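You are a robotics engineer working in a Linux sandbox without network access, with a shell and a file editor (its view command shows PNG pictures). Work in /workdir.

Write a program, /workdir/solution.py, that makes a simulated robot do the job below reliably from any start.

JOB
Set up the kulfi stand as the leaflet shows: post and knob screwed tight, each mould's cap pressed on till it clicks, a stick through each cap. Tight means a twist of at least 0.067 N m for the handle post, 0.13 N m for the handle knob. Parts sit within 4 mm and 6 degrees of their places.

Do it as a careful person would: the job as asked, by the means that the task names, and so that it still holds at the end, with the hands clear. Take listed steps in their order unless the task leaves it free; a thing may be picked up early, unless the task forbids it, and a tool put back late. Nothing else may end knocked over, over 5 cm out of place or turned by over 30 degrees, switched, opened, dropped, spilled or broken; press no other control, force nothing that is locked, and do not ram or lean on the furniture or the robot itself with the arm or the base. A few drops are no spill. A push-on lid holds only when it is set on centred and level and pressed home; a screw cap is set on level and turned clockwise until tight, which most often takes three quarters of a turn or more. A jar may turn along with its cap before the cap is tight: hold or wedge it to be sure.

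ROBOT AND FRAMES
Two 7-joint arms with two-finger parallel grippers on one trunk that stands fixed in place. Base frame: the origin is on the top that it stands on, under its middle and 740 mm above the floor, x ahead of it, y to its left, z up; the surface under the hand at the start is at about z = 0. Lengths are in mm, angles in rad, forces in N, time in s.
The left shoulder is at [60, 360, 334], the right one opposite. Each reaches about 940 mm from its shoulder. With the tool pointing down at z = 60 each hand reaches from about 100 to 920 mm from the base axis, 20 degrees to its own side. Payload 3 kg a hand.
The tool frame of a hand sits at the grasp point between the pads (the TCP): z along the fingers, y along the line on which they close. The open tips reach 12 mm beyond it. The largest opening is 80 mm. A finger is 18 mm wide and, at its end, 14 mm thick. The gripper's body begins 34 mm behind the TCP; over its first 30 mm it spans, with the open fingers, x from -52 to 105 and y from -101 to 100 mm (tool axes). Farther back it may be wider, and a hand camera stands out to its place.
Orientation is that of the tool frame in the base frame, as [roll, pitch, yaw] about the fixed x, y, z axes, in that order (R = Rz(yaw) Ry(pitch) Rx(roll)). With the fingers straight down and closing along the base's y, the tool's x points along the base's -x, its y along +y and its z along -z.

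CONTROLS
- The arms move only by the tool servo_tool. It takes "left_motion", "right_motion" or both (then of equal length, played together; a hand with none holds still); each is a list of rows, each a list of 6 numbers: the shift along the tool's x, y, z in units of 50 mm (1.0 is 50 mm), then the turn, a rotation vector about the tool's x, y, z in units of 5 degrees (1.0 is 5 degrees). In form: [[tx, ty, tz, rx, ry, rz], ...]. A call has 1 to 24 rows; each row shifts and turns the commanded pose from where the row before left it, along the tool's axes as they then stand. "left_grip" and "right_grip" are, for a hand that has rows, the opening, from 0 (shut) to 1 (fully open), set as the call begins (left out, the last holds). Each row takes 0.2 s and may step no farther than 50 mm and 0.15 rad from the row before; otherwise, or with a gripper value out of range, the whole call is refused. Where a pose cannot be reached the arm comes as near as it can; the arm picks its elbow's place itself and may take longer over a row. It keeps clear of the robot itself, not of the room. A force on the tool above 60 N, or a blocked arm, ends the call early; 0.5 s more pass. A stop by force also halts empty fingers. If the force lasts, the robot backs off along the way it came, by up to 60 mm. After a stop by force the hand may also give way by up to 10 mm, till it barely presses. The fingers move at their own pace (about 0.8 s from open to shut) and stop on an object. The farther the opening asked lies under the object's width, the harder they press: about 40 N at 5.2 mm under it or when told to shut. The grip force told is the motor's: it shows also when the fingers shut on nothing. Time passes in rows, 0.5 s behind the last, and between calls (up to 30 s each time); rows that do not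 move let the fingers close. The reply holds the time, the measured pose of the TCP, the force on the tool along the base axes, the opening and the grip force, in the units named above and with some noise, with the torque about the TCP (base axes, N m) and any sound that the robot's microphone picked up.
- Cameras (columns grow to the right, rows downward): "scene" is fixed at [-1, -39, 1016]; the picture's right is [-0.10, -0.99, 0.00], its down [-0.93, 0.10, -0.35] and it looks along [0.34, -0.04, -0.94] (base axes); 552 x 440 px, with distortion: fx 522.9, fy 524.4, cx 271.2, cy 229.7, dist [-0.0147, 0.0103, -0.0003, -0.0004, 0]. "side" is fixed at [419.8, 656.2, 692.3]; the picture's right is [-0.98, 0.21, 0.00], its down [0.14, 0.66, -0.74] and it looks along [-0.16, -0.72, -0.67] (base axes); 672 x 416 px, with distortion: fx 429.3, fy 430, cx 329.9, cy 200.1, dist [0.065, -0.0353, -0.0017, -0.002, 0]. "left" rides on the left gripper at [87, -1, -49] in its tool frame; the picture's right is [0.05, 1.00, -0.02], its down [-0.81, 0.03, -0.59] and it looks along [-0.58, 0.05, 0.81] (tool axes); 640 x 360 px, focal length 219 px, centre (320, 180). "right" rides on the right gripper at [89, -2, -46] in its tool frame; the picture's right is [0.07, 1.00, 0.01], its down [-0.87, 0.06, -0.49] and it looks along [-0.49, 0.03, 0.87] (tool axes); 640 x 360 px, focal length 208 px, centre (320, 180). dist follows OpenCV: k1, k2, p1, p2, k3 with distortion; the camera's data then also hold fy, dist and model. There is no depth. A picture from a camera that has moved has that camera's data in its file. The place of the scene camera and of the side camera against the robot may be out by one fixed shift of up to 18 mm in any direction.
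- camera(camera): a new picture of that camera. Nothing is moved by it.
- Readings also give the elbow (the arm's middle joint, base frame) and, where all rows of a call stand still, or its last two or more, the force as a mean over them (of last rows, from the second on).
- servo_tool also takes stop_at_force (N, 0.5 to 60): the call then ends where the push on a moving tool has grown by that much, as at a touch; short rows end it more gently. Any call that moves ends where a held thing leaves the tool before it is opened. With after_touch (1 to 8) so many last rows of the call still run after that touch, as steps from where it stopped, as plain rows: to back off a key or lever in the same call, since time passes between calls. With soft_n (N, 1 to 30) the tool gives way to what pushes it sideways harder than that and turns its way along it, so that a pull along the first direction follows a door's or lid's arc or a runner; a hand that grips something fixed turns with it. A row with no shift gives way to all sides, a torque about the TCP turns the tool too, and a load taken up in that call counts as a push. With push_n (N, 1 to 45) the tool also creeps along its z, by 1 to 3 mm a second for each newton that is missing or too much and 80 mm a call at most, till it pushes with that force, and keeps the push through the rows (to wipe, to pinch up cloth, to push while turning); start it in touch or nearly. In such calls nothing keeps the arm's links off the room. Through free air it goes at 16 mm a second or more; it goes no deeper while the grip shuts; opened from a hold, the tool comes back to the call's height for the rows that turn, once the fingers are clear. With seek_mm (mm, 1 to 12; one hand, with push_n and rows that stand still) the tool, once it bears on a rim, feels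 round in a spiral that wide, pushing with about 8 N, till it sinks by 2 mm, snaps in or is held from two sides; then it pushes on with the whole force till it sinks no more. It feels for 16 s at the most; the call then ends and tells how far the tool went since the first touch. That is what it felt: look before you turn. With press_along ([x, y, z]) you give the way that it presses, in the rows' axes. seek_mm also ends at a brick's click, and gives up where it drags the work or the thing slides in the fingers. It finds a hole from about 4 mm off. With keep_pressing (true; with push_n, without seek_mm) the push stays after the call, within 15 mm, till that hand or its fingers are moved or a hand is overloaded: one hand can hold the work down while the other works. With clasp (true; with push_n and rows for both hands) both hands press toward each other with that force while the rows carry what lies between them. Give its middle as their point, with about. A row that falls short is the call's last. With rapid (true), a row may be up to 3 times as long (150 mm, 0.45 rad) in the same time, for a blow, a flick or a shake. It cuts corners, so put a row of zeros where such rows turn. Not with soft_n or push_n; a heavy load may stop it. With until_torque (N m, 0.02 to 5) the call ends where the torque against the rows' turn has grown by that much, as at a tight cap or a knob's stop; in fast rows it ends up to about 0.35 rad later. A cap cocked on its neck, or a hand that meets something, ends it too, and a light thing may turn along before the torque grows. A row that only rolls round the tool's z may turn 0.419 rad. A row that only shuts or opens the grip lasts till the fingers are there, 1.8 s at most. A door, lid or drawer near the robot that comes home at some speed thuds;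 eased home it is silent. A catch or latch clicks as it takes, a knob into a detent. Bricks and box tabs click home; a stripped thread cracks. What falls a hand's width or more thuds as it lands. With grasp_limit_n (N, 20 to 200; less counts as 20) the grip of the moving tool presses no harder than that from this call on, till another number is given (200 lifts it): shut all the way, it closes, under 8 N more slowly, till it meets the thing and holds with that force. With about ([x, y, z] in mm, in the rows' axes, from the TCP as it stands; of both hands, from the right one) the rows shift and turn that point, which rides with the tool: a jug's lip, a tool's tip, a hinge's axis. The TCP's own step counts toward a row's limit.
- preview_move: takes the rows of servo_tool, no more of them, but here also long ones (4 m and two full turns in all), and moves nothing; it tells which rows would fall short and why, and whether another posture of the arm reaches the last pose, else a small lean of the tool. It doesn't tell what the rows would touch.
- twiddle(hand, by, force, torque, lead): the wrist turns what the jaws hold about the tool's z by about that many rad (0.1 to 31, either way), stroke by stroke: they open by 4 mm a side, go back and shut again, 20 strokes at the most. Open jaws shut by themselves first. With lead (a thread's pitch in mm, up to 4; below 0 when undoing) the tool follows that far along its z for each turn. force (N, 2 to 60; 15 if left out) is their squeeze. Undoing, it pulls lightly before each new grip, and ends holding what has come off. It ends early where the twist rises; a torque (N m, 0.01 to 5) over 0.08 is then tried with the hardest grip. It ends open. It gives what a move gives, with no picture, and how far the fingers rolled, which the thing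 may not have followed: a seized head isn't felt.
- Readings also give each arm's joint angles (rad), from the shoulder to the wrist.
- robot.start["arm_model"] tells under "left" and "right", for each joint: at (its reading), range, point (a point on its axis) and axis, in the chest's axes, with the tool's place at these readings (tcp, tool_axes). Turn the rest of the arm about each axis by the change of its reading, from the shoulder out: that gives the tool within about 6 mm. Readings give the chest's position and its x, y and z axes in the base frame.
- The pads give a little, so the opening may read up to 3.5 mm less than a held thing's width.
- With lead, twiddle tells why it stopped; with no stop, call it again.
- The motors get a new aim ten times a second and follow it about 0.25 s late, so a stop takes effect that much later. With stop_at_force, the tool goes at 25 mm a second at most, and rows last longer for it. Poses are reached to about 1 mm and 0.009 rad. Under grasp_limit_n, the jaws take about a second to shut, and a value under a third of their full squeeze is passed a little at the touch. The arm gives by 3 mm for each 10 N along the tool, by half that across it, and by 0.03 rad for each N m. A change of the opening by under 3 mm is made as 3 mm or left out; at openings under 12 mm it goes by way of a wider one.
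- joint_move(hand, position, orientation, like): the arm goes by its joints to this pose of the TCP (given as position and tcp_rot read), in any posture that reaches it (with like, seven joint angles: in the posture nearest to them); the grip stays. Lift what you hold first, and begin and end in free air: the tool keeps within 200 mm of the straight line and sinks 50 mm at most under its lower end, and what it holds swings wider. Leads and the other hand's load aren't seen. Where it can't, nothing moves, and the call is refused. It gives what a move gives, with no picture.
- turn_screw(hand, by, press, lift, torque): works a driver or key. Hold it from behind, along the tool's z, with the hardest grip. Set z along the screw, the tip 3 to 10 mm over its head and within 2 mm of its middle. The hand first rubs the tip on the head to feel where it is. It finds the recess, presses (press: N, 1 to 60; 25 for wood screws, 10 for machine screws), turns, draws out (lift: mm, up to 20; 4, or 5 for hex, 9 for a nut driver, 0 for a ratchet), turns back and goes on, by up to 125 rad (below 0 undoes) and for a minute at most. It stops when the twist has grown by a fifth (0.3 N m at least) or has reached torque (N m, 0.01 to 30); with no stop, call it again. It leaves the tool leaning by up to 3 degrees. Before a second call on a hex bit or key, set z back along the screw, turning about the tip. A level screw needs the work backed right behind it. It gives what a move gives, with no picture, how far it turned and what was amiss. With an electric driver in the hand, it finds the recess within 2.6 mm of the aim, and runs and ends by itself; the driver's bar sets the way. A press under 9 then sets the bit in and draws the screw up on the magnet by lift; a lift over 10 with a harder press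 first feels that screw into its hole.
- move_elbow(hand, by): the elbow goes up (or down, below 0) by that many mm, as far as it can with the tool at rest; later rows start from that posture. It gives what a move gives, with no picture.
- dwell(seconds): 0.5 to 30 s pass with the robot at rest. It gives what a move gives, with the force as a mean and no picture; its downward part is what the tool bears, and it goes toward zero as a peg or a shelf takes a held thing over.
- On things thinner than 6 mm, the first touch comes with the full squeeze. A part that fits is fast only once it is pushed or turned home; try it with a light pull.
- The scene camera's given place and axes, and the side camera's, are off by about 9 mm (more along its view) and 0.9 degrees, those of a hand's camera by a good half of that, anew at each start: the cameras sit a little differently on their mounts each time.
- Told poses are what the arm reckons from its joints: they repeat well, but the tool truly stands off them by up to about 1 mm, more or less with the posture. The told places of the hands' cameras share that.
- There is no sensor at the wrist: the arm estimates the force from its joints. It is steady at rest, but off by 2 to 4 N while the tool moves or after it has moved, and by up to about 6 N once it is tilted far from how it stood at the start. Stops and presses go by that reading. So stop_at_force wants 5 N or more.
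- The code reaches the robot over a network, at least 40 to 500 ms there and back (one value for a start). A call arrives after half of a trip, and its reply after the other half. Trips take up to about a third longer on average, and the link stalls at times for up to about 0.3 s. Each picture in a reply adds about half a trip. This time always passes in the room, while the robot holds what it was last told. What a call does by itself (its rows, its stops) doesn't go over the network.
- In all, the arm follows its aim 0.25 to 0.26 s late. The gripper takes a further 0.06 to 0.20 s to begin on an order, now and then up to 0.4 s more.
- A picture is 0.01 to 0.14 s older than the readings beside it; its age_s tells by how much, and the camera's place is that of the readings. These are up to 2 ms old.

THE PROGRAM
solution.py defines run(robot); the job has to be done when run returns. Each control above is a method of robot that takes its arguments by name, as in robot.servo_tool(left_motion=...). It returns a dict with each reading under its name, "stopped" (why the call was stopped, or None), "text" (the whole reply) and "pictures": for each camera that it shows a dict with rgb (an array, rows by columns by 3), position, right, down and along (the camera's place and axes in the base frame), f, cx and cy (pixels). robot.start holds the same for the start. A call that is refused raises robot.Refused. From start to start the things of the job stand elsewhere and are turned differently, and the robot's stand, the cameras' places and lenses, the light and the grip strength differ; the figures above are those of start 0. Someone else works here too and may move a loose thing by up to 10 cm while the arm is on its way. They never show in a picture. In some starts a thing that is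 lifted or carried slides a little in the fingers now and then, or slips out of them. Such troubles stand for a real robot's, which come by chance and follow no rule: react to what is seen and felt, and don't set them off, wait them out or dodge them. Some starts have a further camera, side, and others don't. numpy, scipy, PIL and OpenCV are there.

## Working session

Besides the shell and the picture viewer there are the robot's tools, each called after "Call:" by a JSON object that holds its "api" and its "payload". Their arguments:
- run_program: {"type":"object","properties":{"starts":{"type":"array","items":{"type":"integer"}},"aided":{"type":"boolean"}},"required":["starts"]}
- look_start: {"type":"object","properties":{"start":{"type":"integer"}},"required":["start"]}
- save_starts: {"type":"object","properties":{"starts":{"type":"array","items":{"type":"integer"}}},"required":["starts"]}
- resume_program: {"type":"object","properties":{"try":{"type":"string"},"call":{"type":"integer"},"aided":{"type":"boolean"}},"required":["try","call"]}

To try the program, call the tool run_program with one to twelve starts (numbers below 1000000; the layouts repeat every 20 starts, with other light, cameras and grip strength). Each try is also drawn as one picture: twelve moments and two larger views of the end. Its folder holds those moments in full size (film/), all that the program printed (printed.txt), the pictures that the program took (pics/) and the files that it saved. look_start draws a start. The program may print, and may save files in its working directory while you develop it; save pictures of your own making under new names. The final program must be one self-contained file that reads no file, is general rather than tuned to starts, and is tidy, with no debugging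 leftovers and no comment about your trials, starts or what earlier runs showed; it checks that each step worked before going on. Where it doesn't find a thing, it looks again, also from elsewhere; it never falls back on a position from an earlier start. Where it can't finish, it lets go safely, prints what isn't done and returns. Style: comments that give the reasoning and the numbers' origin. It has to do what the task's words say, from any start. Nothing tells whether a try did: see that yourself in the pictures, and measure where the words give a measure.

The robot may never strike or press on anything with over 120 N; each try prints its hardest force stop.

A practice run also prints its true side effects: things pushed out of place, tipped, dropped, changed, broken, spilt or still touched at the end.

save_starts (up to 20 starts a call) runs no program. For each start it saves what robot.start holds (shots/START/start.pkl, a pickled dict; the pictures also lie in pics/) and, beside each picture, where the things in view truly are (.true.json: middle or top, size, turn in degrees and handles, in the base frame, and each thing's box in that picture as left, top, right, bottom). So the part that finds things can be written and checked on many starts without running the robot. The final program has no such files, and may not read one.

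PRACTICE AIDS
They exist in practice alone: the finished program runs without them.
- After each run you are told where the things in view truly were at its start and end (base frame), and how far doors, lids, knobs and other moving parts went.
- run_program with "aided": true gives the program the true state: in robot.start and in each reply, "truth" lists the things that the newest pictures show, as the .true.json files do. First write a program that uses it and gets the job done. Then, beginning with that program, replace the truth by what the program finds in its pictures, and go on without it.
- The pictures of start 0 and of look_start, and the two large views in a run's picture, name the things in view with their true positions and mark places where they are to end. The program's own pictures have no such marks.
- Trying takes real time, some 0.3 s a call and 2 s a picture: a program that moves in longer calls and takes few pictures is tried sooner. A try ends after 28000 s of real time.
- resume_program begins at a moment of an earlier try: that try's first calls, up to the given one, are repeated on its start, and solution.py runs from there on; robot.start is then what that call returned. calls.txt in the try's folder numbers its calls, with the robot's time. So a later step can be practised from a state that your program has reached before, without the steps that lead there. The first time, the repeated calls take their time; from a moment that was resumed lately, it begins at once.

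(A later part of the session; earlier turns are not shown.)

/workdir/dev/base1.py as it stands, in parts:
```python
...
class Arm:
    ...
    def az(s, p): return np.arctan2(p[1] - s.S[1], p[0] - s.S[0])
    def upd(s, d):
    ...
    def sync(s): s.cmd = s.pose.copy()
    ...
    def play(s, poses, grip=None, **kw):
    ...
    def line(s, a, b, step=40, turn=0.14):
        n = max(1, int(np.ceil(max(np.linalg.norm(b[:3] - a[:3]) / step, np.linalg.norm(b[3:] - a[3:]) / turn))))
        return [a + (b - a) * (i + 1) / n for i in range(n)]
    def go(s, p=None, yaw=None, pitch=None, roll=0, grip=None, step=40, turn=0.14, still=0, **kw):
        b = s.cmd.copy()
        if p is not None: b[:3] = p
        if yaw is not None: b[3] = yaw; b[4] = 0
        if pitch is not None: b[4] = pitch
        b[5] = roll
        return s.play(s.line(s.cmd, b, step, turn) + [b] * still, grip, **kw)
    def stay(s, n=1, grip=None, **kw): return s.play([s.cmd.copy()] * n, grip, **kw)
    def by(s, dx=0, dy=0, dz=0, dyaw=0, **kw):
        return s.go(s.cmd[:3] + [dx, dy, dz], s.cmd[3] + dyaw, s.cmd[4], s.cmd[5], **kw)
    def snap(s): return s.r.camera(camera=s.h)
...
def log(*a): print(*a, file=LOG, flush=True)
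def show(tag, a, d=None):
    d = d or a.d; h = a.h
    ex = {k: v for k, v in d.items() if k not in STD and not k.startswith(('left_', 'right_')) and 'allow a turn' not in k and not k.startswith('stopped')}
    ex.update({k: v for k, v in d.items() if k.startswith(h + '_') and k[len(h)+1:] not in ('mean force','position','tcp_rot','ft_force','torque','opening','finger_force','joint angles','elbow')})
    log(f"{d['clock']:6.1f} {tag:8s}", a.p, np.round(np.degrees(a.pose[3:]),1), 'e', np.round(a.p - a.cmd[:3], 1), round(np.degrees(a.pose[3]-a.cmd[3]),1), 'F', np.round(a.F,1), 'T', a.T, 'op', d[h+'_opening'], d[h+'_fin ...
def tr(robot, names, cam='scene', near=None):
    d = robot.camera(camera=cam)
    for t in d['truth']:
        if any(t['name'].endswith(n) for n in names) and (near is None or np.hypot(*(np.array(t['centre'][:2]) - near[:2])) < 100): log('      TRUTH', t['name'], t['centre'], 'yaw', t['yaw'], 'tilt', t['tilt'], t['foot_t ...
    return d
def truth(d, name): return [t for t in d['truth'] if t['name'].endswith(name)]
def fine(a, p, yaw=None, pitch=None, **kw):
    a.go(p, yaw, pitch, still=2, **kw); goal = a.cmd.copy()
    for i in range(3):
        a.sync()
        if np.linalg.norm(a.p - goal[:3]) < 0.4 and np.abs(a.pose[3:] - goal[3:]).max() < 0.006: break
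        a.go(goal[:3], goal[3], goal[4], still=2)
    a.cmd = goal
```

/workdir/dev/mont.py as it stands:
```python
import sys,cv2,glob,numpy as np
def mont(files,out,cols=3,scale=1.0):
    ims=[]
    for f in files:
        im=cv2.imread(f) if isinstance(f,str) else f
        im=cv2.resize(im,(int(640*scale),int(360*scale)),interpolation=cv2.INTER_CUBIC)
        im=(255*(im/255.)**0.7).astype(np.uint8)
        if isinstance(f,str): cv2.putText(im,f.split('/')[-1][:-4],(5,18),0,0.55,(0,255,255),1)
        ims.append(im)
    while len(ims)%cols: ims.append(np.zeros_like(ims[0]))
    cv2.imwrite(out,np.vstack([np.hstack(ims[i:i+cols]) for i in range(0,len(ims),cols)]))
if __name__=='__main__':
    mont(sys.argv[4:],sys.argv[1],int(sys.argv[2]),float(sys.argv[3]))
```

```bash
cd /workdir; tail -4 runs/015_start3/calls.txt; grep '!!' runs/015_start3/log.txt | cut -c150-600; python3 - <<'E'
import pickle,numpy as np
d=pickle.load(open('shots/3/start.pkl','rb'))
import pprint
pprint.pprint(d['arm_model'],width=200)
print({k:v for k,v in d.items() if k not in('pictures','arm_model','text')})
E
python3 dev/mont.py v/a.png 3 0.8 runs/015_start3/pics/{357,363,366,371,373,379,382,384,391}_left.png
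```

```text
344 496.5 s camera
345 498.4 s servo_tool
346 499.9 s servo_tool
347 502.4 s servo_tool
 of reach, approached as far as the arm can': 'row 4 (row 4: the arm would meet the other arm; short by 21.0 mm and 0.0 rad)'}
{'left': {'at': [0.63687, 0.28414, 0.05288, 1.67063, -0.01623, 1.18805, 0.69429],
          'axis': [[0.0, 0.0, -1.0], [0.5947, 0.804, 0.0], [-0.2253, 0.1667, -0.9599], [0.6346, 0.7727, -0.0148], [-0.7131, 0.5929, 0.3742], [0.6394, 0.7689, 0.0003], [0.0005, -0.0007, 1.0]],
          'point': [[60.0, 360.0, 0.0], [60.0, 360.0, 0.0], [131.2, 307.3, 303.4], [192.2, 256.8, 280.3], [490.6, 10.4, 213.1], [490.6, 10.4, 213.1], [558.2, -45.8, 106.0]],
          'range': [[-2.86234, 2.86234], [-1.72788, 1.72788], [-2.86234, 2.86234], [0.10472, 3.03687], [-2.86234, 2.86234], [-0.57596, 3.12414], [-3.64774, 2.07694]],
          'slides': [False, False, False, False, False, False, False],
          'tcp': [558.2, -45.7, 6.0],
          'tool_axes': [[-1.0, -0.0006, 0.0005], [-0.0006, 1.0, 0.0007], [-0.0005, 0.0007, -1.0]]},
 'right': {'at': [-0.28728, -0.57561, 0.00681, 2.63946, 0.00454, 1.07809, -0.28327],
           'axis': [[0.0, 0.0, 1.0], [0.2833, 0.959, 0.0], [-0.5221, 0.1543, 0.8388], [0.2779, 0.9606, -0.0037], [0.8457, -0.2465, -0.4733], [0.28, 0.96, 0.0003], [-0.0002, 0.0004, -1.0]],
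           'point': [[60.0, -360.0, 0.0], [60.0, -360.0, 0.0], [-105.0, -311.3, 265.1], [-38.5, -330.3, 310.0], [323.9, -435.6, 200.9], [323.9, -435.6, 200.9], [408.3, -460.2, 93.9]],
           'range': [[-2.86234, 2.86234], [-1.72788, 1.72788], [-2.86234, 2.86234], [0.10472, 3.03687], [-2.86234, 2.86234], [-0.57596, 3.12414], [-3.64774, 2.07694]],
           'slides': [False, False, False, False, False, False, False],
           'tcp': [408.3, -460.1, -6.1],
           'tool_axes': [[-1.0, 0.0005, 0.0002], [0.0005, 1.0, 0.0004], [-0.0002, 0.0004, -1.0]]}}
{'stopped': None, 'clock': 0.0, 'left_position': [558.2, -45.3, 339.9], 'left_tcp_rot': [3.142, 0.0, -3.14], 'left_ft_force': [0.0, 0.0, 0.0], 'left_torque': [0.0, 0.0, 0.0], 'left_opening': 80.1, 'left_finger_force': 0.0, 'left_joint angles': [0.637, 0.284, 0.052, 1.67, -0.016, 1.189, 0.695], 'left_elbow': [192.1, 256.9, 614.2], 'right_position': [408.5, -460.0, 327.8], 'right_tcp_rot': [3.141, 0.0, 3.142], 'right_ft_force': [0.0, 0.0, 0.0], 'right_torque': [0.0, 0.0, 0.0], 'right_opening': 80.1, 'right_finger_force': 0.1, 'right_joint angles': [-0.288, -0.576, 0.007, 2.639, 0.005, 1.079, -0.283], 'right_elbow': [-38.1, -330.1, 644.1], 'chest position': [-0.0, 0.1, 334.0], 'chest axes': [[1.0, 0.0005, 0.0], [-0.0005, 1.0, 0.0], [0.0, 0.0, 1.0]]}
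```

View /workdir/v/a.png

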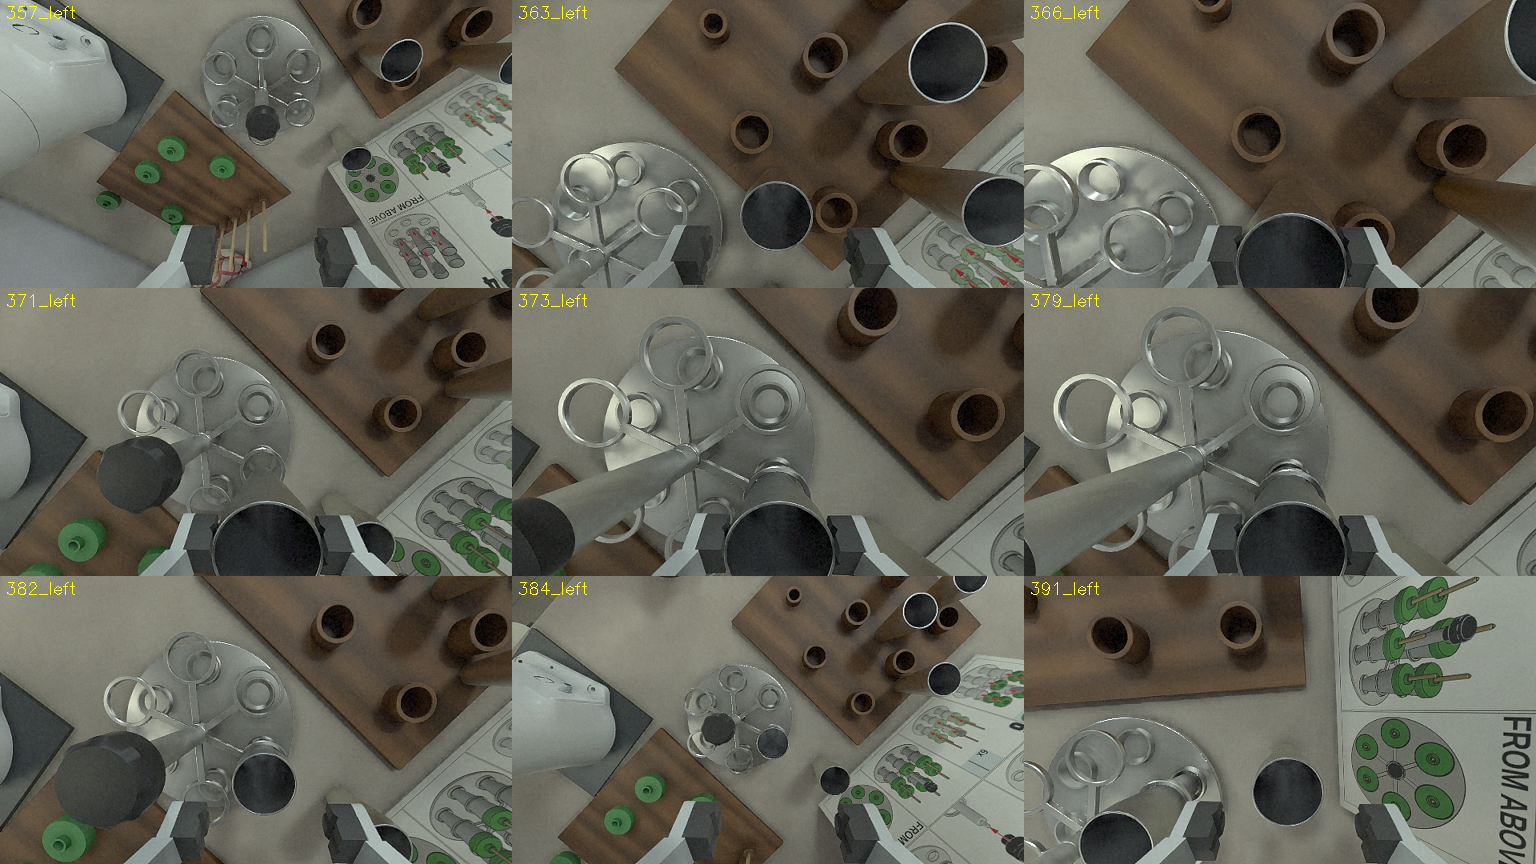

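```bash
cd /workdir; cat dev/base1.py > solution.py; cat >> solution.py <<'E'
def run(robot):
    L, R = Arm(robot, 'left'), Arm(robot, 'right'); P = 0.45
    R.go([300, -600, 330], -0.6, 0); log(R.d['right_joint angles'])
    st = truth(L.snap(), 'stand')[0]; S = np.array(st['centre'][:2])
    a = np.radians(-47); ring = S + 64.8 * np.array([np.cos(a), np.sin(a)]); yl = -112
    log(L.d['left_joint angles'])
    d = robot.joint_move(hand='left', position=[float(x) for x in L.p], orientation=L.d['left_tcp_rot'], like=[1.1, 0.6, 0, 1.58, -0.1, 1.3, -0.7])
    L.upd(d); L.sync(); show('jm', L); log(L.d['left_joint angles']); log(d['text'])
    fine(L, [*ring, 165], np.radians(yl), P); tr(robot, ['mould'], 'left', ring); log(L.d['left_joint angles'])
    L.go([*ring, 85], step=10, stop_at_force=6); show('in', L); tr(robot, ['mould', 'stand'], 'left', ring)
    L.stay(grip=54); L.by(dz=60, step=20); tr(robot, ['mould', 'stand'], 'left', ring); L.go([*ring, 285]); L.sync(); log(L.d['left_joint angles'])
    L.go([380, 100, 300], -0.5, 0); log(L.d['left_joint angles']); L.go([400, 450, 300], 0.3, 0); log(L.d['left_joint angles'])
    R.go([330, -400, 280], 0, 0.45); tr(robot, ['cap'], 'right'); log(R.d['right_joint angles'])
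    R.go([300, -450, 200], 0, 0.45); tr(robot, ['cap', 'stick'], 'right'); log(R.d['right_joint angles'])
E
```

```text
(no output)
```

Call:
{"api": "resume_program", "payload": {"try": "015_start3", "call": 346, "aided": true}}

```text
start 3: the program crashed; ended at 502 s after 3 calls; force stops 0; side effects: kulfi mould5 is still touched; picture: runs/016_start3/film.png
truly, at the start (base frame, mm): kulfi stand middle [285.0, -160.0, 30.0], turned -96.0 degrees; kulfi mould middle [337.0, 195.0, 48.0], turned 80.0 degrees; kulfi stick middle [445.0, -333.0, 72.0], turned 84.0 degrees; kulfi mould middle [386.0, 109.0, 48.0], turned -118.0 degrees; kulfi stick middle [440.0, -376.0, 72.0], turned 84.0 degrees; kulfi mould middle [366.0, -22.0, 48.0], turned -111.0 degrees; kulfi stick middle [436.0, -418.0, 72.0], turned 84.0 degrees; kulfi mould middle [407.0, 182.0, 48.0], turned 136.0 degrees; kulfi stick middle [432.0, -460.0, 72.0], turned 84.0 degrees; kulfi mould middle [470.0, 65.0, 48.0], turned 132.0 degrees; kulfi stick middle [428.0, -503.0, 72.0], turned 84.0 degrees; kulfi mould middle [451.0, -133.0, 39.0], turned -150.0 degrees; kulfi stick middle [423.0, -545.0, 72.0], turned 84.0 degrees; handle post middle [247.0, 43.0, 49.0], turned 14.0 degrees; handle knob middle [287.0, 156.0, 16.0], turned 76.0 degrees; kulfi mould cap middle [234.0, -362.0, 12.0], turned -10.0 degrees
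truly, at the end (base frame, mm): kulfi stand middle [283.0, -160.0, 30.0], turned -107.0 degrees; kulfi mould middle [337.0, 195.0, 48.0], turned 80.0 degrees; kulfi stick middle [445.0, -333.0, 72.0], turned 84.0 degrees; kulfi mould middle [386.0, 109.0, 48.0], turned -118.0 degrees; kulfi stick middle [440.0, -376.0, 72.0], turned 84.0 degrees; kulfi mould middle [346.0, -145.0, 48.0], turned -111.0 degrees; kulfi stick middle [436.0, -418.0, 72.0], turned 84.0 degrees; kulfi mould middle [407.0, 182.0, 48.0], turned 136.0 degrees; kulfi stick middle [432.0, -460.0, 72.0], turned 84.0 degrees; kulfi mould middle [470.0, 65.0, 48.0], turned 132.0 degrees; kulfi stick middle [428.0, -503.0, 72.0], turned 84.0 degrees; kulfi mould middle [327.0, -209.0, 248.0], turned -161.0 degrees; kulfi stick middle [423.0, -545.0, 72.0], turned 84.0 degrees; handle post middle [283.0, -160.0, 100.0], turned -118.0 degrees; handle knob middle [283.0, -160.0, 147.0], turned 59.0 degrees; kulfi mould cap middle [234.0, -362.0, 12.0], turned -10.0 degrees
Traceback (most recent call last):
  File "solution.py", line 86, in run
    d = robot.joint_move(hand='left', position=[float(x) for x in L.p], orientation=L.d['left_tcp_rot'], like=[1.1, 0.6, 0, 1.58, -0.1, 1.3, -0.7])
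Refused: it found no way there; nothing moved
```

```bash
cd /workdir; dev/lg 300 100; tail -1 runs/016_start3/calls.txt
```

```text
/workdir/runs/016_start3 06:12
[-0.611, -0.674, -0.164, 2.695, -0.108, 1.114, -0.089]
[-1.196, -0.742, 2.138, 1.45, 0.237, 1.534, -0.997]
           ~~~~~~~~~~~~^^
Refused: it found no way there; nothing moved
348 501.9 s camera
```

```bash
cd /workdir; python3 - <<'E'
s=open('solution.py').read()
i=s.index("    d = robot.joint_move"); j=s.index("    fine(L, [*ring, 165]")
s=s[:i]+s[j:]
s=s.replace("    R.go([330, -400, 280]","""    for like in ([-0.26, -0.55, 0, 2.6, 0, 1.08, 0.05],):
        try:
            d = robot.joint_move(hand='left', position=[float(x) for x in L.p], orientation=L.d['left_tcp_rot'], like=like)
            L.upd(d); L.sync(); show('jm', L); log(L.d['left_joint angles'])
        except robot.Refused as e: log('refused', e)
    R.go([330, -400, 280]""")
open('solution.py','w').write(s)
E
```

```text
(no output)
```

Call:
{"api": "resume_program", "payload": {"try": "015_start3", "call": 346, "aided": true}}

```text
start 3: the program ran to its end; ended at 504 s after 3 calls; force stops 0; side effects: kulfi mould5 is still touched; picture: runs/017_start3/film.png
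truly, at the start (base frame, mm): kulfi stand middle [285.0, -160.0, 30.0], turned -96.0 degrees; kulfi mould middle [337.0, 195.0, 48.0], turned 80.0 degrees; kulfi stick middle [445.0, -333.0, 72.0], turned 84.0 degrees; kulfi mould middle [386.0, 109.0, 48.0], turned -118.0 degrees; kulfi stick middle [440.0, -376.0, 72.0], turned 84.0 degrees; kulfi mould middle [366.0, -22.0, 48.0], turned -111.0 degrees; kulfi stick middle [436.0, -418.0, 72.0], turned 84.0 degrees; kulfi mould middle [407.0, 182.0, 48.0], turned 136.0 degrees; kulfi stick middle [432.0, -460.0, 72.0], turned 84.0 degrees; kulfi mould middle [470.0, 65.0, 48.0], turned 132.0 degrees; kulfi stick middle [428.0, -503.0, 72.0], turned 84.0 degrees; kulfi mould middle [451.0, -133.0, 39.0], turned -150.0 degrees; kulfi stick middle [423.0, -545.0, 72.0], turned 84.0 degrees; handle post middle [247.0, 43.0, 49.0], turned 14.0 degrees; handle knob middle [287.0, 156.0, 16.0], turned 76.0 degrees; kulfi mould cap middle [234.0, -362.0, 12.0], turned -10.0 degrees
truly, at the end (base frame, mm): kulfi stand middle [283.0, -160.0, 30.0], turned -107.0 degrees; kulfi mould middle [337.0, 195.0, 48.0], turned 80.0 degrees; kulfi stick middle [445.0, -333.0, 72.0], turned 84.0 degrees; kulfi mould middle [386.0, 109.0, 48.0], turned -118.0 degrees; kulfi stick middle [440.0, -376.0, 72.0], turned 84.0 degrees; kulfi mould middle [346.0, -145.0, 48.0], turned -111.0 degrees; kulfi stick middle [436.0, -418.0, 72.0], turned 84.0 degrees; kulfi mould middle [407.0, 182.0, 48.0], turned 136.0 degrees; kulfi stick middle [432.0, -460.0, 72.0], turned 84.0 degrees; kulfi mould middle [470.0, 65.0, 48.0], turned 132.0 degrees; kulfi stick middle [428.0, -503.0, 72.0], turned 84.0 degrees; kulfi mould middle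 [327.0, -208.0, 185.0], turned -161.0 degrees; kulfi stick middle [423.0, -545.0, 72.0], turned 84.0 degrees; handle post middle [283.0, -160.0, 100.0], turned -118.0 degrees; handle knob middle [283.0, -160.0, 147.0], turned 59.0 degrees; kulfi mould cap middle [234.0, -362.0, 12.0], turned -10.0 degrees
```

```bash
cd /workdir; dev/lg 300 100; tail -1 runs/017_start3/calls.txt
```

```text
/workdir/runs/017_start3 06:14
[-0.611, -0.674, -0.164, 2.695, -0.108, 1.114, -0.089]
[-1.196, -0.742, 2.138, 1.45, 0.237, 1.534, -0.997]
 504.4 !! [327. -207.3 226.8] [-111.8 25.8 -0.] e [0. 0. 0.] 0.0 F [0.7 2.6 -1.8] T [-0.18 -0.06 -0.01] op 43.5 31.6 {'left hand out of reach, approached as far as the arm can': 'row 3 (row 3: the arm would meet the other arm; short by 31.0 mm and 0.0 rad)'}
[-1.691, -0.56, 2.855, 1.546, -0.161, 1.384, -0.714]
349 504.4 s servo_tool
```

```bash
cd /workdir; cat dev/base1.py > solution.py; cat >> solution.py <<'E'
def walk(a, p, yaw, pitch, n=4):
    b = np.array([*p, yaw, pitch, 0.]); pts = a.line(a.cmd, b)
    for i in range(0, len(pts), n):
        try: a.play(pts[i:i + n])
        except SystemExit: return False
        log(f"{a.d['clock']:.1f}", np.round(a.p), np.round(np.degrees(a.pose[3:5])), 'az %.2f' % a.az(a.p), np.array(a.d[a.h + '_joint angles']), np.round(a.d[a.h + '_elbow']))
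    log('--'); return True
def run(robot):
    L, R = Arm(robot, 'left'), Arm(robot, 'right'); P = 0.45
    walk(L, [327, -208, 290], np.radians(-112), P)
    walk(L, [327, -208, 130], np.radians(-112), P, 1)
    walk(L, [327, -208, 290], np.radians(-112), P)
    walk(L, [287, 156, 290], 0.66, -0.3)
    walk(L, [287, 156, 150], 0.66, -0.3)
    walk(L, [283, -160, 200], -1.1, -0.3)
    walk(L, [283, -160, 160], 0.3, 0)
    walk(L, [283, -160, 160], -4.1, 0)
    walk(L, [283, -160, 160], 0.3, 0)
    walk(L, [327, -208, 290], np.radians(-112), P)
    walk(L, [327, -208, 130], np.radians(-112), P, 1)
E
```

```text
(no output)
```

Call:
{"api": "run_program", "payload": {"starts": [3], "aided": true}}

```text
start 3: the program ran to its end; ended at 59 s after 44 calls; force stops 0; side effects: none; picture: runs/018_start3/film.png
truly, at the start (base frame, mm): kulfi stand middle [285.0, -160.0, 30.0], turned -96.0 degrees; kulfi mould middle [337.0, 195.0, 48.0], turned 80.0 degrees; kulfi stick middle [445.0, -333.0, 72.0], turned 84.0 degrees; kulfi mould middle [386.0, 109.0, 48.0], turned -118.0 degrees; kulfi stick middle [440.0, -376.0, 72.0], turned 84.0 degrees; kulfi mould middle [366.0, -22.0, 48.0], turned -111.0 degrees; kulfi stick middle [436.0, -418.0, 72.0], turned 84.0 degrees; kulfi mould middle [407.0, 182.0, 48.0], turned 136.0 degrees; kulfi stick middle [432.0, -460.0, 72.0], turned 84.0 degrees; kulfi mould middle [470.0, 65.0, 48.0], turned 132.0 degrees; kulfi stick middle [428.0, -503.0, 72.0], turned 84.0 degrees; kulfi mould middle [451.0, -133.0, 39.0], turned -150.0 degrees; kulfi stick middle [423.0, -545.0, 72.0], turned 84.0 degrees; handle post middle [247.0, 43.0, 49.0], turned 14.0 degrees; handle knob middle [287.0,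 156.0, 16.0], turned 76.0 degrees; kulfi mould cap middle [234.0, -362.0, 12.0], turned -10.0 degrees
truly, at the end (base frame, mm): kulfi stand middle [285.0, -160.0, 30.0], turned -96.0 degrees; kulfi mould middle [337.0, 195.0, 48.0], turned 80.0 degrees; kulfi stick middle [445.0, -333.0, 72.0], turned 84.0 degrees; kulfi mould middle [386.0, 109.0, 48.0], turned -118.0 degrees; kulfi stick middle [440.0, -376.0, 72.0], turned 84.0 degrees; kulfi mould middle [366.0, -22.0, 48.0], turned -111.0 degrees; kulfi stick middle [436.0, -418.0, 72.0], turned 84.0 degrees; kulfi stick middle [432.0, -460.0, 72.0], turned 84.0 degrees; kulfi mould middle [470.0, 65.0, 48.0], turned 132.0 degrees; kulfi stick middle [428.0, -503.0, 72.0], turned 84.0 degrees; kulfi mould middle [451.0, -133.0, 39.0], turned -150.0 degrees; kulfi stick middle [423.0, -545.0, 72.0], turned 84.0 degrees; handle post middle [247.0, 43.0, 49.0], turned 14.0 degrees; handle knob middle [287.0, 156.0, 16.0], turned 76.0 degrees; kulfi mould cap middle [234.0, -362.0, 12.0], turned -10.0 degrees; kulfi mould cap middle [193.0, -601.0, 4.0], turned -93.0 degrees
```

```bash
cd /workdir; dev/lg 300 100
```

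```text
/workdir/runs/018_start3 06:16
1.4 [496. -89. 327.] [-30. 7.] az -0.80 [0.66 0.32 0.15 1.64 -0.01 1.31 0.29] [191. 243. 609.]
2.9 [435. -133. 314.] [-60. 13.] az -0.92 [0.72 0.39 0.25 1.56 -0.12 1.44 -0.06] [192. 217. 596.]
4.4 [373. -176. 300.] [-90. 21.] az -1.04 [0.83 0.48 0.34 1.47 -0.3 1.56 -0.35] [184. 183. 579.]
 5.5 !! [369.8 -177.7 299.6] [-91.1 20.9 -0.1] e [0. 0. 0.] 0.0 F [-1.3 1.9 2.] T [-0.2 -0.19 -0.04] op 80.1 0.0 {'left hand out of reach, approached as far as the arm can': 'row 1 (row 1: the arm would meet the other arm; short by 16.0 mm and 0.105 rad)'}
[0.836, 0.476, 0.339, 1.475, -0.302, 1.555, -0.367]
 6.4 !! [369.9 -177.6 297.8] [-91.1 20.9 -0.1] e [0. 0. 0.] 0.0 F [-1.2 2.2 1.7] T [-0.23 -0.19 -0.02] op 80.1 0.0 {'left hand out of reach, approached as far as the arm can': 'row 1 (row 1: the arm would meet the other arm; short by 34.0 mm and 0.07 rad)'}
[0.836, 0.478, 0.339, 1.478, -0.302, 1.552, -0.365]
 7.2 !! [369.8 -177.6 297.8] [-91.1 20.9 -0.1] e [0. 0. 0.] 0.0 F [-1. 2.1 1.6] T [-0.21 -0.17 0.] op 80.1 0.1 {'left hand out of reach, approached as far as the arm can': 'row 1 (row 1: the arm would meet the other arm; short by 18.0 mm and 0.122 rad)'}
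[0.836, 0.478, 0.339, 1.478, -0.302, 1.552, -0.365]
8.7 [350. -99. 296.] [-61. 12.] az -1.01 [0.72 0.15 0.3 1.95 -0.05 1.26 -0.02] [137. 260. 635.]
10.2 [331. -20. 295.] [-30. 3.] az -0.95 [0.67 -0.18 0.27 2.35 0.08 1.01 0.36] [64. 329. 659.]
11.7 [312. 58. 293.] [0. -6.] az -0.88 [0.58 -0.48 0.32 2.66 0.09 0.88 0.82] [-19. 381. 650.]
13.2 [293. 137. 291.] [30. -15.] az -0.76 [0.48 -0.77 0.42 2.85 0.04 0.95 1.3] [-103. 406. 613.]
14.0 [288. 156. 291.] [38. -17.] az -0.73 [0.44 -0.84 0.46 2.88 0.04 1. 1.41] [-123. 406. 601.]
--
15.5 [288. 157. 152.] [38. -17.] az -0.73 [0.25 -0.45 0.71 3.03 -0.05 0.46 1.61] [-31. 328. 646.]
--
17.1 [286. 59. 167.] [7. -17.] az -0.93 [0.29 -0.29 0.74 2.88 -0.2 0.37 1.32] [11. 316. 654.]
18.5 [285. -38. 181.] [-25. -17.] az -1.06 [0.3 -0.09 0.77 2.67 -0.38 0.33 0.99] [74. 296. 654.]
20.0 [283. -135. 196.] [-55. -17.] az -1.15 [0.32 0.15 0.79 2.42 -0.44 0.35 0.52] [142. 271. 637.]
20.9 [283. -160. 200.] [-63. -17.] az -1.17 [0.32 0.23 0.81 2.34 -0.45 0.39 0.39] [161. 263. 629.]
--
22.4 [283. -160. 186.] [-34. -11.] az -1.16 [0.51 0.26 0.67 2.25 -0.49 0.58 0.96] [162. 245. 622.]
23.9 [283. -160. 171.] [-4. -5.] az -1.17 [0.59 0.32 0.6 2.17 -0.39 0.71 1.38] [171. 230. 612.]
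25.1 [283. -160. 161.] [17. -0.] az -1.17 [0.62 0.35 0.56 2.15 -0.29 0.72 1.66] [177. 224. 607.]
--
26.6 [284. -160. 161.] [-15. 0.] az -1.16 [0.53 0.37 0.64 2.15 -0.33 0.72 1.13] [186. 229. 605.]
28.0 [283. -160. 161.] [-46. 0.] az -1.17 [0.42 0.41 0.76 2.15 -0.41 0.74 0.64] [201. 235. 601.]
29.5 [283. -159. 161.] [-78. -0.] az -1.17 [0.34 0.44 0.85 2.14 -0.48 0.76 0.14] [213. 241. 597.]
30.9 [284. -159. 161.] [-109. 0.] az -1.16 [0.24 0.5 0.95 2.13 -0.58 0.8 -0.35] [233. 249. 588.]
32.4 [283. -160. 161.] [-141. 0.] az -1.17 [0.16 0.56 1.04 2.12 -0.67 0.84 -0.84] [250. 257. 579.]
34.0 [283. -160. 161.] [-172. 0.] az -1.17 [0.1 0.63 1.11 2.11 -0.76 0.88 -1.33] [267. 264. 568.]
35.4 [283. -160. 160.] [-204. -0.] az -1.17 [0.04 0.72 1.19 2.1 -0.86 0.94 -1.83] [288. 273. 552.]
36.9 [283. -160. 160.] [-235. -0.] az -1.17 [0.01 0.79 1.24 2.09 -0.94 1. -2.34] [304. 280. 536.]
--
38.4 [283. -160. 160.] [-203. -0.] az -1.17 [0.04 0.72 1.19 2.1 -0.85 0.94 -1.83] [288. 273. 551.]
39.8 [284. -160. 161.] [-172. 0.] az -1.16 [0.1 0.63 1.11 2.11 -0.76 0.88 -1.33] [267. 265. 568.]
41.3 [283. -159. 160.] [-140. 0.] az -1.17 [0.16 0.56 1.04 2.12 -0.67 0.84 -0.84] [250. 257. 579.]
42.8 [283. -159. 161.] [-109. 0.] az -1.17 [0.25 0.49 0.94 2.14 -0.57 0.78 -0.35] [230. 249. 590.]
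44.2 [283. -160. 161.] [-77. 0.] az -1.17 [0.34 0.44 0.84 2.14 -0.47 0.76 0.14] [213. 241. 597.]
45.7 [283. -160. 160.] [-46. 0.] az -1.16 [0.42 0.41 0.76 2.14 -0.41 0.75 0.65] [201. 235. 600.]
47.2 [284. -159. 160.] [-14. 0.] az -1.16 [0.51 0.37 0.66 2.15 -0.34 0.73 1.15] [188. 230. 605.]
48.6 [283. -159. 161.] [17. 0.] az -1.16 [0.61 0.35 0.56 2.15 -0.27 0.71 1.65] [177. 225. 607.]
--
50.2 [293. -171. 192.] [-13. 6.] az -1.16 [0.48 0.38 0.69 2.04 -0.2 0.88 1.04] [193. 231. 603.]
51.7 [304. -182. 222.] [-44. 12.] az -1.15 [0.44 0.49 0.78 1.83 -0.28 1.17 0.56] [217. 222. 585.]
53.2 [314. -193. 251.] [-74. 19.] az -1.14 [0.52 0.6 0.81 1.59 -0.42 1.48 0.12] [227. 197. 563.]
 54.1 !! [315.3 -195.5 256.2] [-77.8 19.2 -0.] e [0. 0. 0.] 0.0 F [-1. 0.4 0.4] T [-0.06 -0.2 -0.2] op 80.1 0.0 {'left hand out of reach, approached as far as the arm can': 'row 1 (row 1: the arm would meet the other arm; short by 4.0 mm and 0.07 rad)'}
[0.529, 0.609, 0.806, 1.559, -0.442, 1.51, 0.065]
55.0 [318. -198. 230.] [-85. 21.] az -1.14 [0.56 0.66 0.79 1.55 -0.51 1.51 -0.03] [232. 183. 548.]
55.9 [320. -201. 205.] [-92. 22.] az -1.14 [0.58 0.7 0.78 1.55 -0.57 1.49 -0.11] [236. 174. 537.]
56.7 [322. -203. 181.] [-99. 23.] az -1.14 [0.61 0.74 0.76 1.55 -0.64 1.47 -0.19] [238. 166. 527.]
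57.6 [325. -206. 154.] [-105. 24.] az -1.13 [0.62 0.8 0.76 1.54 -0.73 1.46 -0.26] [244. 157. 512.]
58.5 [327. -208. 130.] [-112. 26.] az -1.13 [0.65 0.83 0.74 1.55 -0.8 1.43 -0.33] [245. 149. 501.]
--
```

```bash
cd /workdir; python3 - <<'E'
s=open('solution.py').read()
s=s[:s.index("def run")]+'''
def elbow(robot, a, by):
    try:
        d = robot.move_elbow(hand=a.h, by=by); a.upd(d); show('elbow', a); log(np.array(a.d[a.h + '_joint angles']), np.round(a.d[a.h + '_elbow']))
    except robot.Refused as e: log('refused', e)
def jm(robot, a, like, p=None):
    try:
        d = robot.joint_move(hand=a.h, position=[float(x) for x in (a.p if p is None else p)], orientation=a.d[a.h + '_tcp_rot'], like=like)
        a.upd(d); a.sync(); show('jm', a); log(np.array(a.d[a.h + '_joint angles']))
    except robot.Refused as e: log('refused', e)
def run(robot):
    L, R = Arm(robot, 'left'), Arm(robot, 'right'); P = 0.45
    walk(R, [230, -620, 330], -0.9, 0, 24)
    walk(L, [287, 156, 290], 0.66, -0.3, 24)
    walk(L, [287, 156, 170], 0.66, -0.3, 24)
    elbow(robot, L, 100)
    walk(L, [283, -160, 200], -1.1, -0.3, 24)
    walk(L, [283, -160, 180], -4.1, 0, 24)
    elbow(robot, L, 200)
    elbow(robot, L, 200)
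    walk(L, [283, -160, 180], 0.3, 0, 24)
    elbow(robot, L, 200)
    walk(L, [283, -160, 280], -4.1, 0, 24)
    jm(robot, L, [1.17, 0.2, 0, 2, 0, 0.8, -2.9])
    walk(L, [350, 0, 280], 0.5, 0, 24)
    jm(robot, L, [0.89, -0.1, 0, 2.3, 0, 0.9, 1.4])
    walk(L, [350, 0, 280], -3.5, 0.45, 24)
    elbow(robot, L, 200)
    walk(L, [330, 250, 280], -2, 0.45, 24)
    elbow(robot, L, 200)
'''
open('solution.py','w').write(s)
E
```

```text
(no output)
```

Call:
{"api": "run_program", "payload": {"starts": [3], "aided": true}}

```text
start 3: the program ran to its end; ended at 57 s after 22 calls; force stops 0; side effects: none; picture: runs/019_start3/film.png
truly, at the start (base frame, mm): kulfi stand middle [285.0, -160.0, 30.0], turned -96.0 degrees; kulfi mould middle [337.0, 195.0, 48.0], turned 80.0 degrees; kulfi stick middle [445.0, -333.0, 72.0], turned 84.0 degrees; kulfi mould middle [386.0, 109.0, 48.0], turned -118.0 degrees; kulfi stick middle [440.0, -376.0, 72.0], turned 84.0 degrees; kulfi mould middle [366.0, -22.0, 48.0], turned -111.0 degrees; kulfi stick middle [436.0, -418.0, 72.0], turned 84.0 degrees; kulfi mould middle [407.0, 182.0, 48.0], turned 136.0 degrees; kulfi stick middle [432.0, -460.0, 72.0], turned 84.0 degrees; kulfi mould middle [470.0, 65.0, 48.0], turned 132.0 degrees; kulfi stick middle [428.0, -503.0, 72.0], turned 84.0 degrees; kulfi mould middle [451.0, -133.0, 39.0], turned -150.0 degrees; kulfi stick middle [423.0, -545.0, 72.0], turned 84.0 degrees; handle post middle [247.0, 43.0, 49.0], turned 14.0 degrees; handle knob middle [287.0, 156.0, 16.0], turned 76.0 degrees; kulfi mould cap middle [234.0, -362.0, 12.0], turned -10.0 degrees
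truly, at the end (base frame, mm): kulfi stand middle [285.0, -160.0, 30.0], turned -96.0 degrees; kulfi mould middle [337.0, 195.0, 48.0], turned 80.0 degrees; kulfi stick middle [445.0, -333.0, 72.0], turned 84.0 degrees; kulfi mould middle [386.0, 109.0, 48.0], turned -118.0 degrees; kulfi stick middle [440.0, -376.0, 72.0], turned 84.0 degrees; kulfi mould middle [366.0, -22.0, 48.0], turned -111.0 degrees; kulfi stick middle [436.0, -418.0, 72.0], turned 84.0 degrees; kulfi mould middle [407.0, 182.0, 48.0], turned 136.0 degrees; kulfi stick middle [432.0, -460.0, 72.0], turned 84.0 degrees; kulfi mould middle [470.0, 65.0, 48.0], turned 132.0 degrees; kulfi stick middle [428.0, -503.0, 72.0], turned 84.0 degrees; kulfi mould middle [451.0, -133.0, 39.0], turned -150.0 degrees; kulfi stick middle [423.0, -545.0, 72.0], turned 84.0 degrees; handle post middle [247.0, 43.0, 49.0], turned 14.0 degrees; handle knob middle [287.0, 156.0, 16.0], turned 76.0 degrees; kulfi mould cap middle [234.0, -362.0, 12.0], turned -10.0 degrees
```

```bash
cd /workdir; dev/lg 300 100
```

```text
/workdir/runs/019_start3 06:17
2.2 [229. -620. 330.] [-52. 0.] az -0.99 [-0.77 -0.79 -0.2 2.76 -0.16 1.17 0.05] [-71. -255. 614.]
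--
4.8 [287. 157. 290.] [38. -17.] az -0.73 [0.67 -0.78 0.22 2.88 -0.17 1.01 1.58] [-82. 448. 615.]
--
6.1 [287. 156. 171.] [38. -17.] az -0.73 [0.53 -0.47 0.35 3.02 -0.27 0.56 1.74] [-17. 373. 651.]
--
 7.1 elbow [286.8 155.8 170.7] [37.8 -17.1 -0.1] e [-0.2 -0.2 0.7] 0.0 F [-0.9 1.6 -2.] T [-0.06 -0.19 -0.07] op 80.1 0.0 {'left hand out of reach, approached as far as the arm can': 'row 1'}
[0.53 -0.46 0.35 3.02 -0.27 0.56 1.74] [-16. 372. 651.]
10.3 [283. -161. 201.] [-63. -17.] az -1.17 [0.68 0.17 0.47 2.36 -0.25 0.34 0.25] [134. 252. 633.]
--
15.4 [283. -160. 180.] [-235. 0.] az -1.17 [0.27 0.42 0.92 2.13 -0.48 0.8 -2.61] [212. 250. 602.]
--
 17.1 elbow [282. -159.8 180.] [-234.8 0.1 0.] e [-1. 0.2 0.] 0.1 F [-0.3 1.3 0.7] T [-0.11 -0.03 0.08] op 80.1 0.0 {'left hand out of reach, approached as far as the arm can': 'row 1'}
[0.85 0.27 0.32 2.15 -0.13 0.73 -2.85] [146. 222. 618.]
 18.0 elbow [282.2 -159.7 179.7] [-234.8 0. 0.] e [-0.8 0.3 -0.3] 0.1 F [-0.3 1.4 0.7] T [-0.12 -0.03 0.08] op 80.1 0.0 {'left hand out of reach, approached as far as the arm can': 'row 1'}
[0.85 0.27 0.32 2.15 -0.13 0.73 -2.85] [146. 222. 617.]
23.5 [282. -160. 180.] [-46. 0.] az -1.17 [1.28 0.26 -0.12 2.15 0.05 0.73 0.33] [115. 209. 618.]
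25.8 [282. -160. 180.] [17. 0.] az -1.17 [1.39 0.26 -0.23 2.16 0.09 0.73 1.41] [107. 206. 618.]
--
 26.8 elbow [282.5 -159.9 180.5] [17.1 0. 0.2] e [-0.5 0.1 0.5] -0.1 F [-0.8 2.3 -0.2] T [-0.17 -0.09 0.04] op 80.1 0.0 {'left hand out of reach, approached as far as the arm can': 'row 1'}
[1.39 0.26 -0.23 2.16 0.09 0.73 1.4] [107. 206. 618.]
32.3 [282. -160. 255.] [-172. -0.] az -1.17 [1.08 0.14 0.09 2.1 -0.01 0.9 -1.83] [113. 246. 636.]
34.6 [283. -160. 279.] [-235. 0.] az -1.17 [0.99 0.11 0.18 2.08 -0.02 0.96 -2.92] [111. 256. 639.]
--
 35.5 jm [283.1 -160. 279.3] [-234.9 0.1 -0.1] e [0. 0. 0.] 0.0 F [-1.9 1.5 0.6] T [-0.15 -0.24 0.04] op 80.1 0.0 
[1.12 0.11 0.04 2.08 -0. 0.96 -2.93]
41.2 [332. -44. 279.] [-43. 0.] az -0.98 [0.93 -0.12 0.04 2.35 0. 0.91 0.22] [84. 321. 657.]
43.6 [350. -0. 279.] [29. -0.] az -0.89 [0.88 -0.19 0.02 2.43 0. 0.9 1.39] [73. 342. 660.]
--
 44.6 jm [350. -0.6 279.4] [28.3 -0.2 -0.] e [0. 0. 0.] 0.0 F [-1.3 -1.3 0.4] T [0.11 -0.27 0.04] op 80.1 0.1 
[0.88 -0.19 0.02 2.43 0. 0.9 1.39]
50.0 [350. -0. 279.] [-161. 21.] az -0.89 [1. -0.22 -0.01 2.49 -0.5 0.83 -1.49] [68. 350. 660.]
51.7 [349. -1. 280.] [-200. 26.] az -0.89 [1.08 -0.31 -0.18 2.66 -0.64 0.48 -2.07] [64. 385. 660.]
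--
 52.7 elbow [349.6 -0.7 279.7] [-200.1 25.6 0.] e [-0.4 -0.7 -0.3] 0.4 F [-2. -1.4 -1.6] T [0.2 -0.33 0.2] op 80.1 0.1 {'left hand out of reach, approached as far as the arm can': 'row 1'}
[1.08 -0.31 -0.18 2.66 -0.64 0.48 -2.06] [64. 385. 660.]
55.7 [328. 250. 279.] [-114. 26.] az -0.39 [0.69 -0.73 -0.05 2.88 -0.52 1.16 -1.09] [-53. 460. 624.]
--
 56.7 elbow [328.2 249.2 279.] [-114.4 25.7 0.] e [-1.8 -0.8 -1.] 0.2 F [-0.4 0.2 -0.5] T [0.04 -0.15 -0.21] op 80.1 0.0 {'left hand out of reach, approached as far as the arm can': 'row 1'}
[0.69 -0.73 -0.05 2.88 -0.52 1.16 -1.09] [-53. 459. 624.]
```

```bash
cd /workdir; tail -22 runs/015_start3/calls.txt | head -16; cat dev/base1.py > solution.py; cat >> solution.py <<'E'
def run(robot):
    L, R = Arm(robot, 'left'), Arm(robot, 'right'); P = 0.45
    show('start', L)
    L.go([*L.p[:2], 290], None, None)
    L.go([380, 100, 300], -0.5, 0); log(L.d['left_joint angles']); L.go([420, 400, 300], 0.3, 0); log(L.d['left_joint angles'])
    R.go([330, -400, 280], 0, 0.45); tr(robot, ['cap'], 'right'); log(R.d['right_joint angles'])
    R.go([300, -500, 200], 0, 0.45); tr(robot, ['cap', 'stick'], 'right'); log(R.d['right_joint angles'])
    R.go([234, -362, 200], 1.57, 0.45); R.sync(); fine(R, [234, -362, 60], 1.57, 0.45, grip=66); tr(robot, ['cap'], 'right'); log(R.d['right_joint angles'])
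E
```

```text
326 476.2 s servo_tool
327 477.5 s servo_tool
328 478.7 s servo_tool
329 480.0 s servo_tool
330 480.2 s camera
331 481.7 s servo_tool
332 483.2 s servo_tool
333 483.4 s camera
334 484.9 s servo_tool
335 485.1 s camera
336 487.0 s servo_tool
337 488.9 s servo_tool
338 490.2 s servo_tool
339 491.5 s servo_tool
340 492.8 s servo_tool
341 492.9 s camera
```

Call:
{"api": "resume_program", "payload": {"try": "015_start3", "call": 335, "aided": true}}

```text
start 3: the program ran to its end; ended at 498 s after 8 calls; force stops 0; side effects: pressed on window with the arm or base; picture: runs/020_start3/film.png
truly, at the start (base frame, mm): kulfi stand middle [285.0, -160.0, 30.0], turned -96.0 degrees; kulfi mould middle [337.0, 195.0, 48.0], turned 80.0 degrees; kulfi stick middle [445.0, -333.0, 72.0], turned 84.0 degrees; kulfi mould middle [386.0, 109.0, 48.0], turned -118.0 degrees; kulfi stick middle [440.0, -376.0, 72.0], turned 84.0 degrees; kulfi mould middle [366.0, -22.0, 48.0], turned -111.0 degrees; kulfi stick middle [436.0, -418.0, 72.0], turned 84.0 degrees; kulfi mould middle [407.0, 182.0, 48.0], turned 136.0 degrees; kulfi stick middle [432.0, -460.0, 72.0], turned 84.0 degrees; kulfi mould middle [470.0, 65.0, 48.0], turned 132.0 degrees; kulfi stick middle [428.0, -503.0, 72.0], turned 84.0 degrees; kulfi mould middle [451.0, -133.0, 39.0], turned -150.0 degrees; kulfi stick middle [423.0, -545.0, 72.0], turned 84.0 degrees; handle post middle [247.0, 43.0, 49.0], turned 14.0 degrees; handle knob middle [287.0, 156.0, 16.0], turned 76.0 degrees; kulfi mould cap middle [234.0, -362.0, 12.0], turned -10.0 degrees
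truly, at the end (base frame, mm): kulfi stand middle [283.0, -160.0, 30.0], turned -107.0 degrees; kulfi mould middle [337.0, 195.0, 48.0], turned 80.0 degrees; kulfi stick middle [445.0, -333.0, 72.0], turned 84.0 degrees; kulfi mould middle [386.0, 109.0, 48.0], turned -118.0 degrees; kulfi stick middle [440.0, -376.0, 72.0], turned 84.0 degrees; kulfi mould middle [346.0, -145.0, 48.0], turned -111.0 degrees; kulfi stick middle [436.0, -418.0, 72.0], turned 84.0 degrees; kulfi mould middle [407.0, 182.0, 48.0], turned 136.0 degrees; kulfi mould middle [470.0, 65.0, 48.0], turned 132.0 degrees; kulfi stick middle [428.0, -503.0, 72.0], turned 84.0 degrees; kulfi mould middle [451.0, -133.0, 39.0], turned -150.0 degrees; kulfi stick middle [423.0, -545.0, 72.0], turned 84.0 degrees; handle post middle [283.0, -160.0, 100.0], turned -118.0 degrees; handle knob middle [283.0, -160.0, 147.0], turned 59.0 degrees; kulfi mould cap middle [234.0, -362.0, 12.0], turned -10.0 degrees; kulfi mould cap middle [193.0, -601.0, 4.0], turned -93.0 degrees
```

```bash
cd /workdir; dev/lg 300 100; tail -1 $(ls -d runs/* | tail -1)/calls.txt
```

```text
/workdir/runs/020_start3 06:24
 485.1 start [345.5 -145.5 282.6] [-52. 26. -0.1] e [0. 0. 0.] 0.0 F [-1.5 -0.7 0.7] T [0.13 -0.06 -0.11] op 54.0 0.2 {'taken': '', 'arm_model': {'left': {'at': [0.63687, 0.28414, 0.05288, 1.67063, -0.01623, 1.18805, 0.69429], 'range': [[-2.86234, 2.86234], [-1.72788, 1.72788], [-2.86234, 2.86234], 
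[-0.393, -0.698, 0.993, 2.515, 0.635, 1.143, -0.321]
[-0.824, -0.698, 0.686, 2.676, 0.48, 1.086, -0.199]
 TRUTH kulfi mould cap [234.0, -362.0, 12.0] yaw -10.0 tilt 0 [3.0, 22.0] 
[-0.234, -0.522, 0.12, 2.679, -0.009, 1.421, -0.14]
 TRUTH kulfi stick [445.0, -333.0, 72.0] yaw 84.0 tilt 0 [3.0, 141.0] 
 TRUTH kulfi stick [440.0, -376.0, 72.0] yaw 84.0 tilt 0 [3.0, 141.0] 
 TRUTH kulfi stick [436.0, -418.0, 72.0] yaw 84.0 tilt 0 [3.0, 141.0] 
 TRUTH kulfi stick [432.0, -460.0, 72.0] yaw 84.0 tilt 0 [3.0, 141.0] 
 TRUTH kulfi stick [428.0, -503.0, 72.0] yaw 84.0 tilt 0 [3.0, 141.0] 
 TRUTH kulfi stick [423.0, -545.0, 72.0] yaw 84.0 tilt 0 [3.0, 141.0] 
 TRUTH kulfi mould cap [234.0, -362.0, 12.0] yaw -10.0 tilt 0 [3.0, 22.0] 
[-0.389, -0.363, -0.037, 2.789, -0.211, 1.145, -0.291]
 498.2 !! [245.2 -436.5 199.4] [53.2 31.4 1.] e [0. 0. 0.] 0.0 F [1.7 0.5 -2.8] T [-0.09 0.26 0.09] op 80.1 0.0 stopped in row 9 (right hand): the arm was blocked (forearm on something ou {'right hand out of reach, approached as far as the arm can': "row 9 (row 9: the arm would meet the robot's body
[0.866, -1.22, -0.997, 3.035, -1.063, 1.813, -0.15]
343 498.2 s servo_tool
```

```bash
cd /workdir; grep '!!' runs/020_start3/log.txt | cut -c130-700; cat runs/020_start3/printed.txt; ls runs/020_start3/film; ls shots/*/pics/000_side.png; python3 dev/mont.py v/a.png 3 0.8 $(ls shots/*/pics/000_side.png | head -12)
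```

```text
pped in row 9 (right hand): the arm was blocked (forearm on something ou {'right hand out of reach, approached as far as the arm can': "row 9 (row 9: the arm would meet the robot's body; short by 13.0 mm and 0.14 rad)", 'the right forearm leant on something, up to 690 N': '', 'hardest press of base, trunk or arm so far': '688 N', 'stops so far': 1}
00_452s.png
01_452s.png
02_452s.png
03_476s.png
04_476s.png
05_476s.png
06_476s.png
07_476s.png
08_476s.png
09_498s.png
10_498s.png
11_498s.png
shots/0/pics/000_side.png
shots/1/pics/000_side.png
shots/10/pics/000_side.png
shots/11/pics/000_side.png
shots/12/pics/000_side.png
shots/13/pics/000_side.png
shots/14/pics/000_side.png
shots/15/pics/000_side.png
shots/16/pics/000_side.png
shots/17/pics/000_side.png
shots/18/pics/000_side.png
shots/19/pics/000_side.png
shots/2/pics/000_side.png
shots/20/pics/000_side.png
shots/26/pics/000_side.png
shots/3/pics/000_side.png
shots/35/pics/000_side.png
shots/4/pics/000_side.png
shots/46/pics/000_side.png
shots/5/pics/000_side.png
shots/55/pics/000_side.png
shots/6/pics/000_side.png
shots/7/pics/000_side.png
shots/8/pics/000_side.png
shots/9/pics/000_side.png
```

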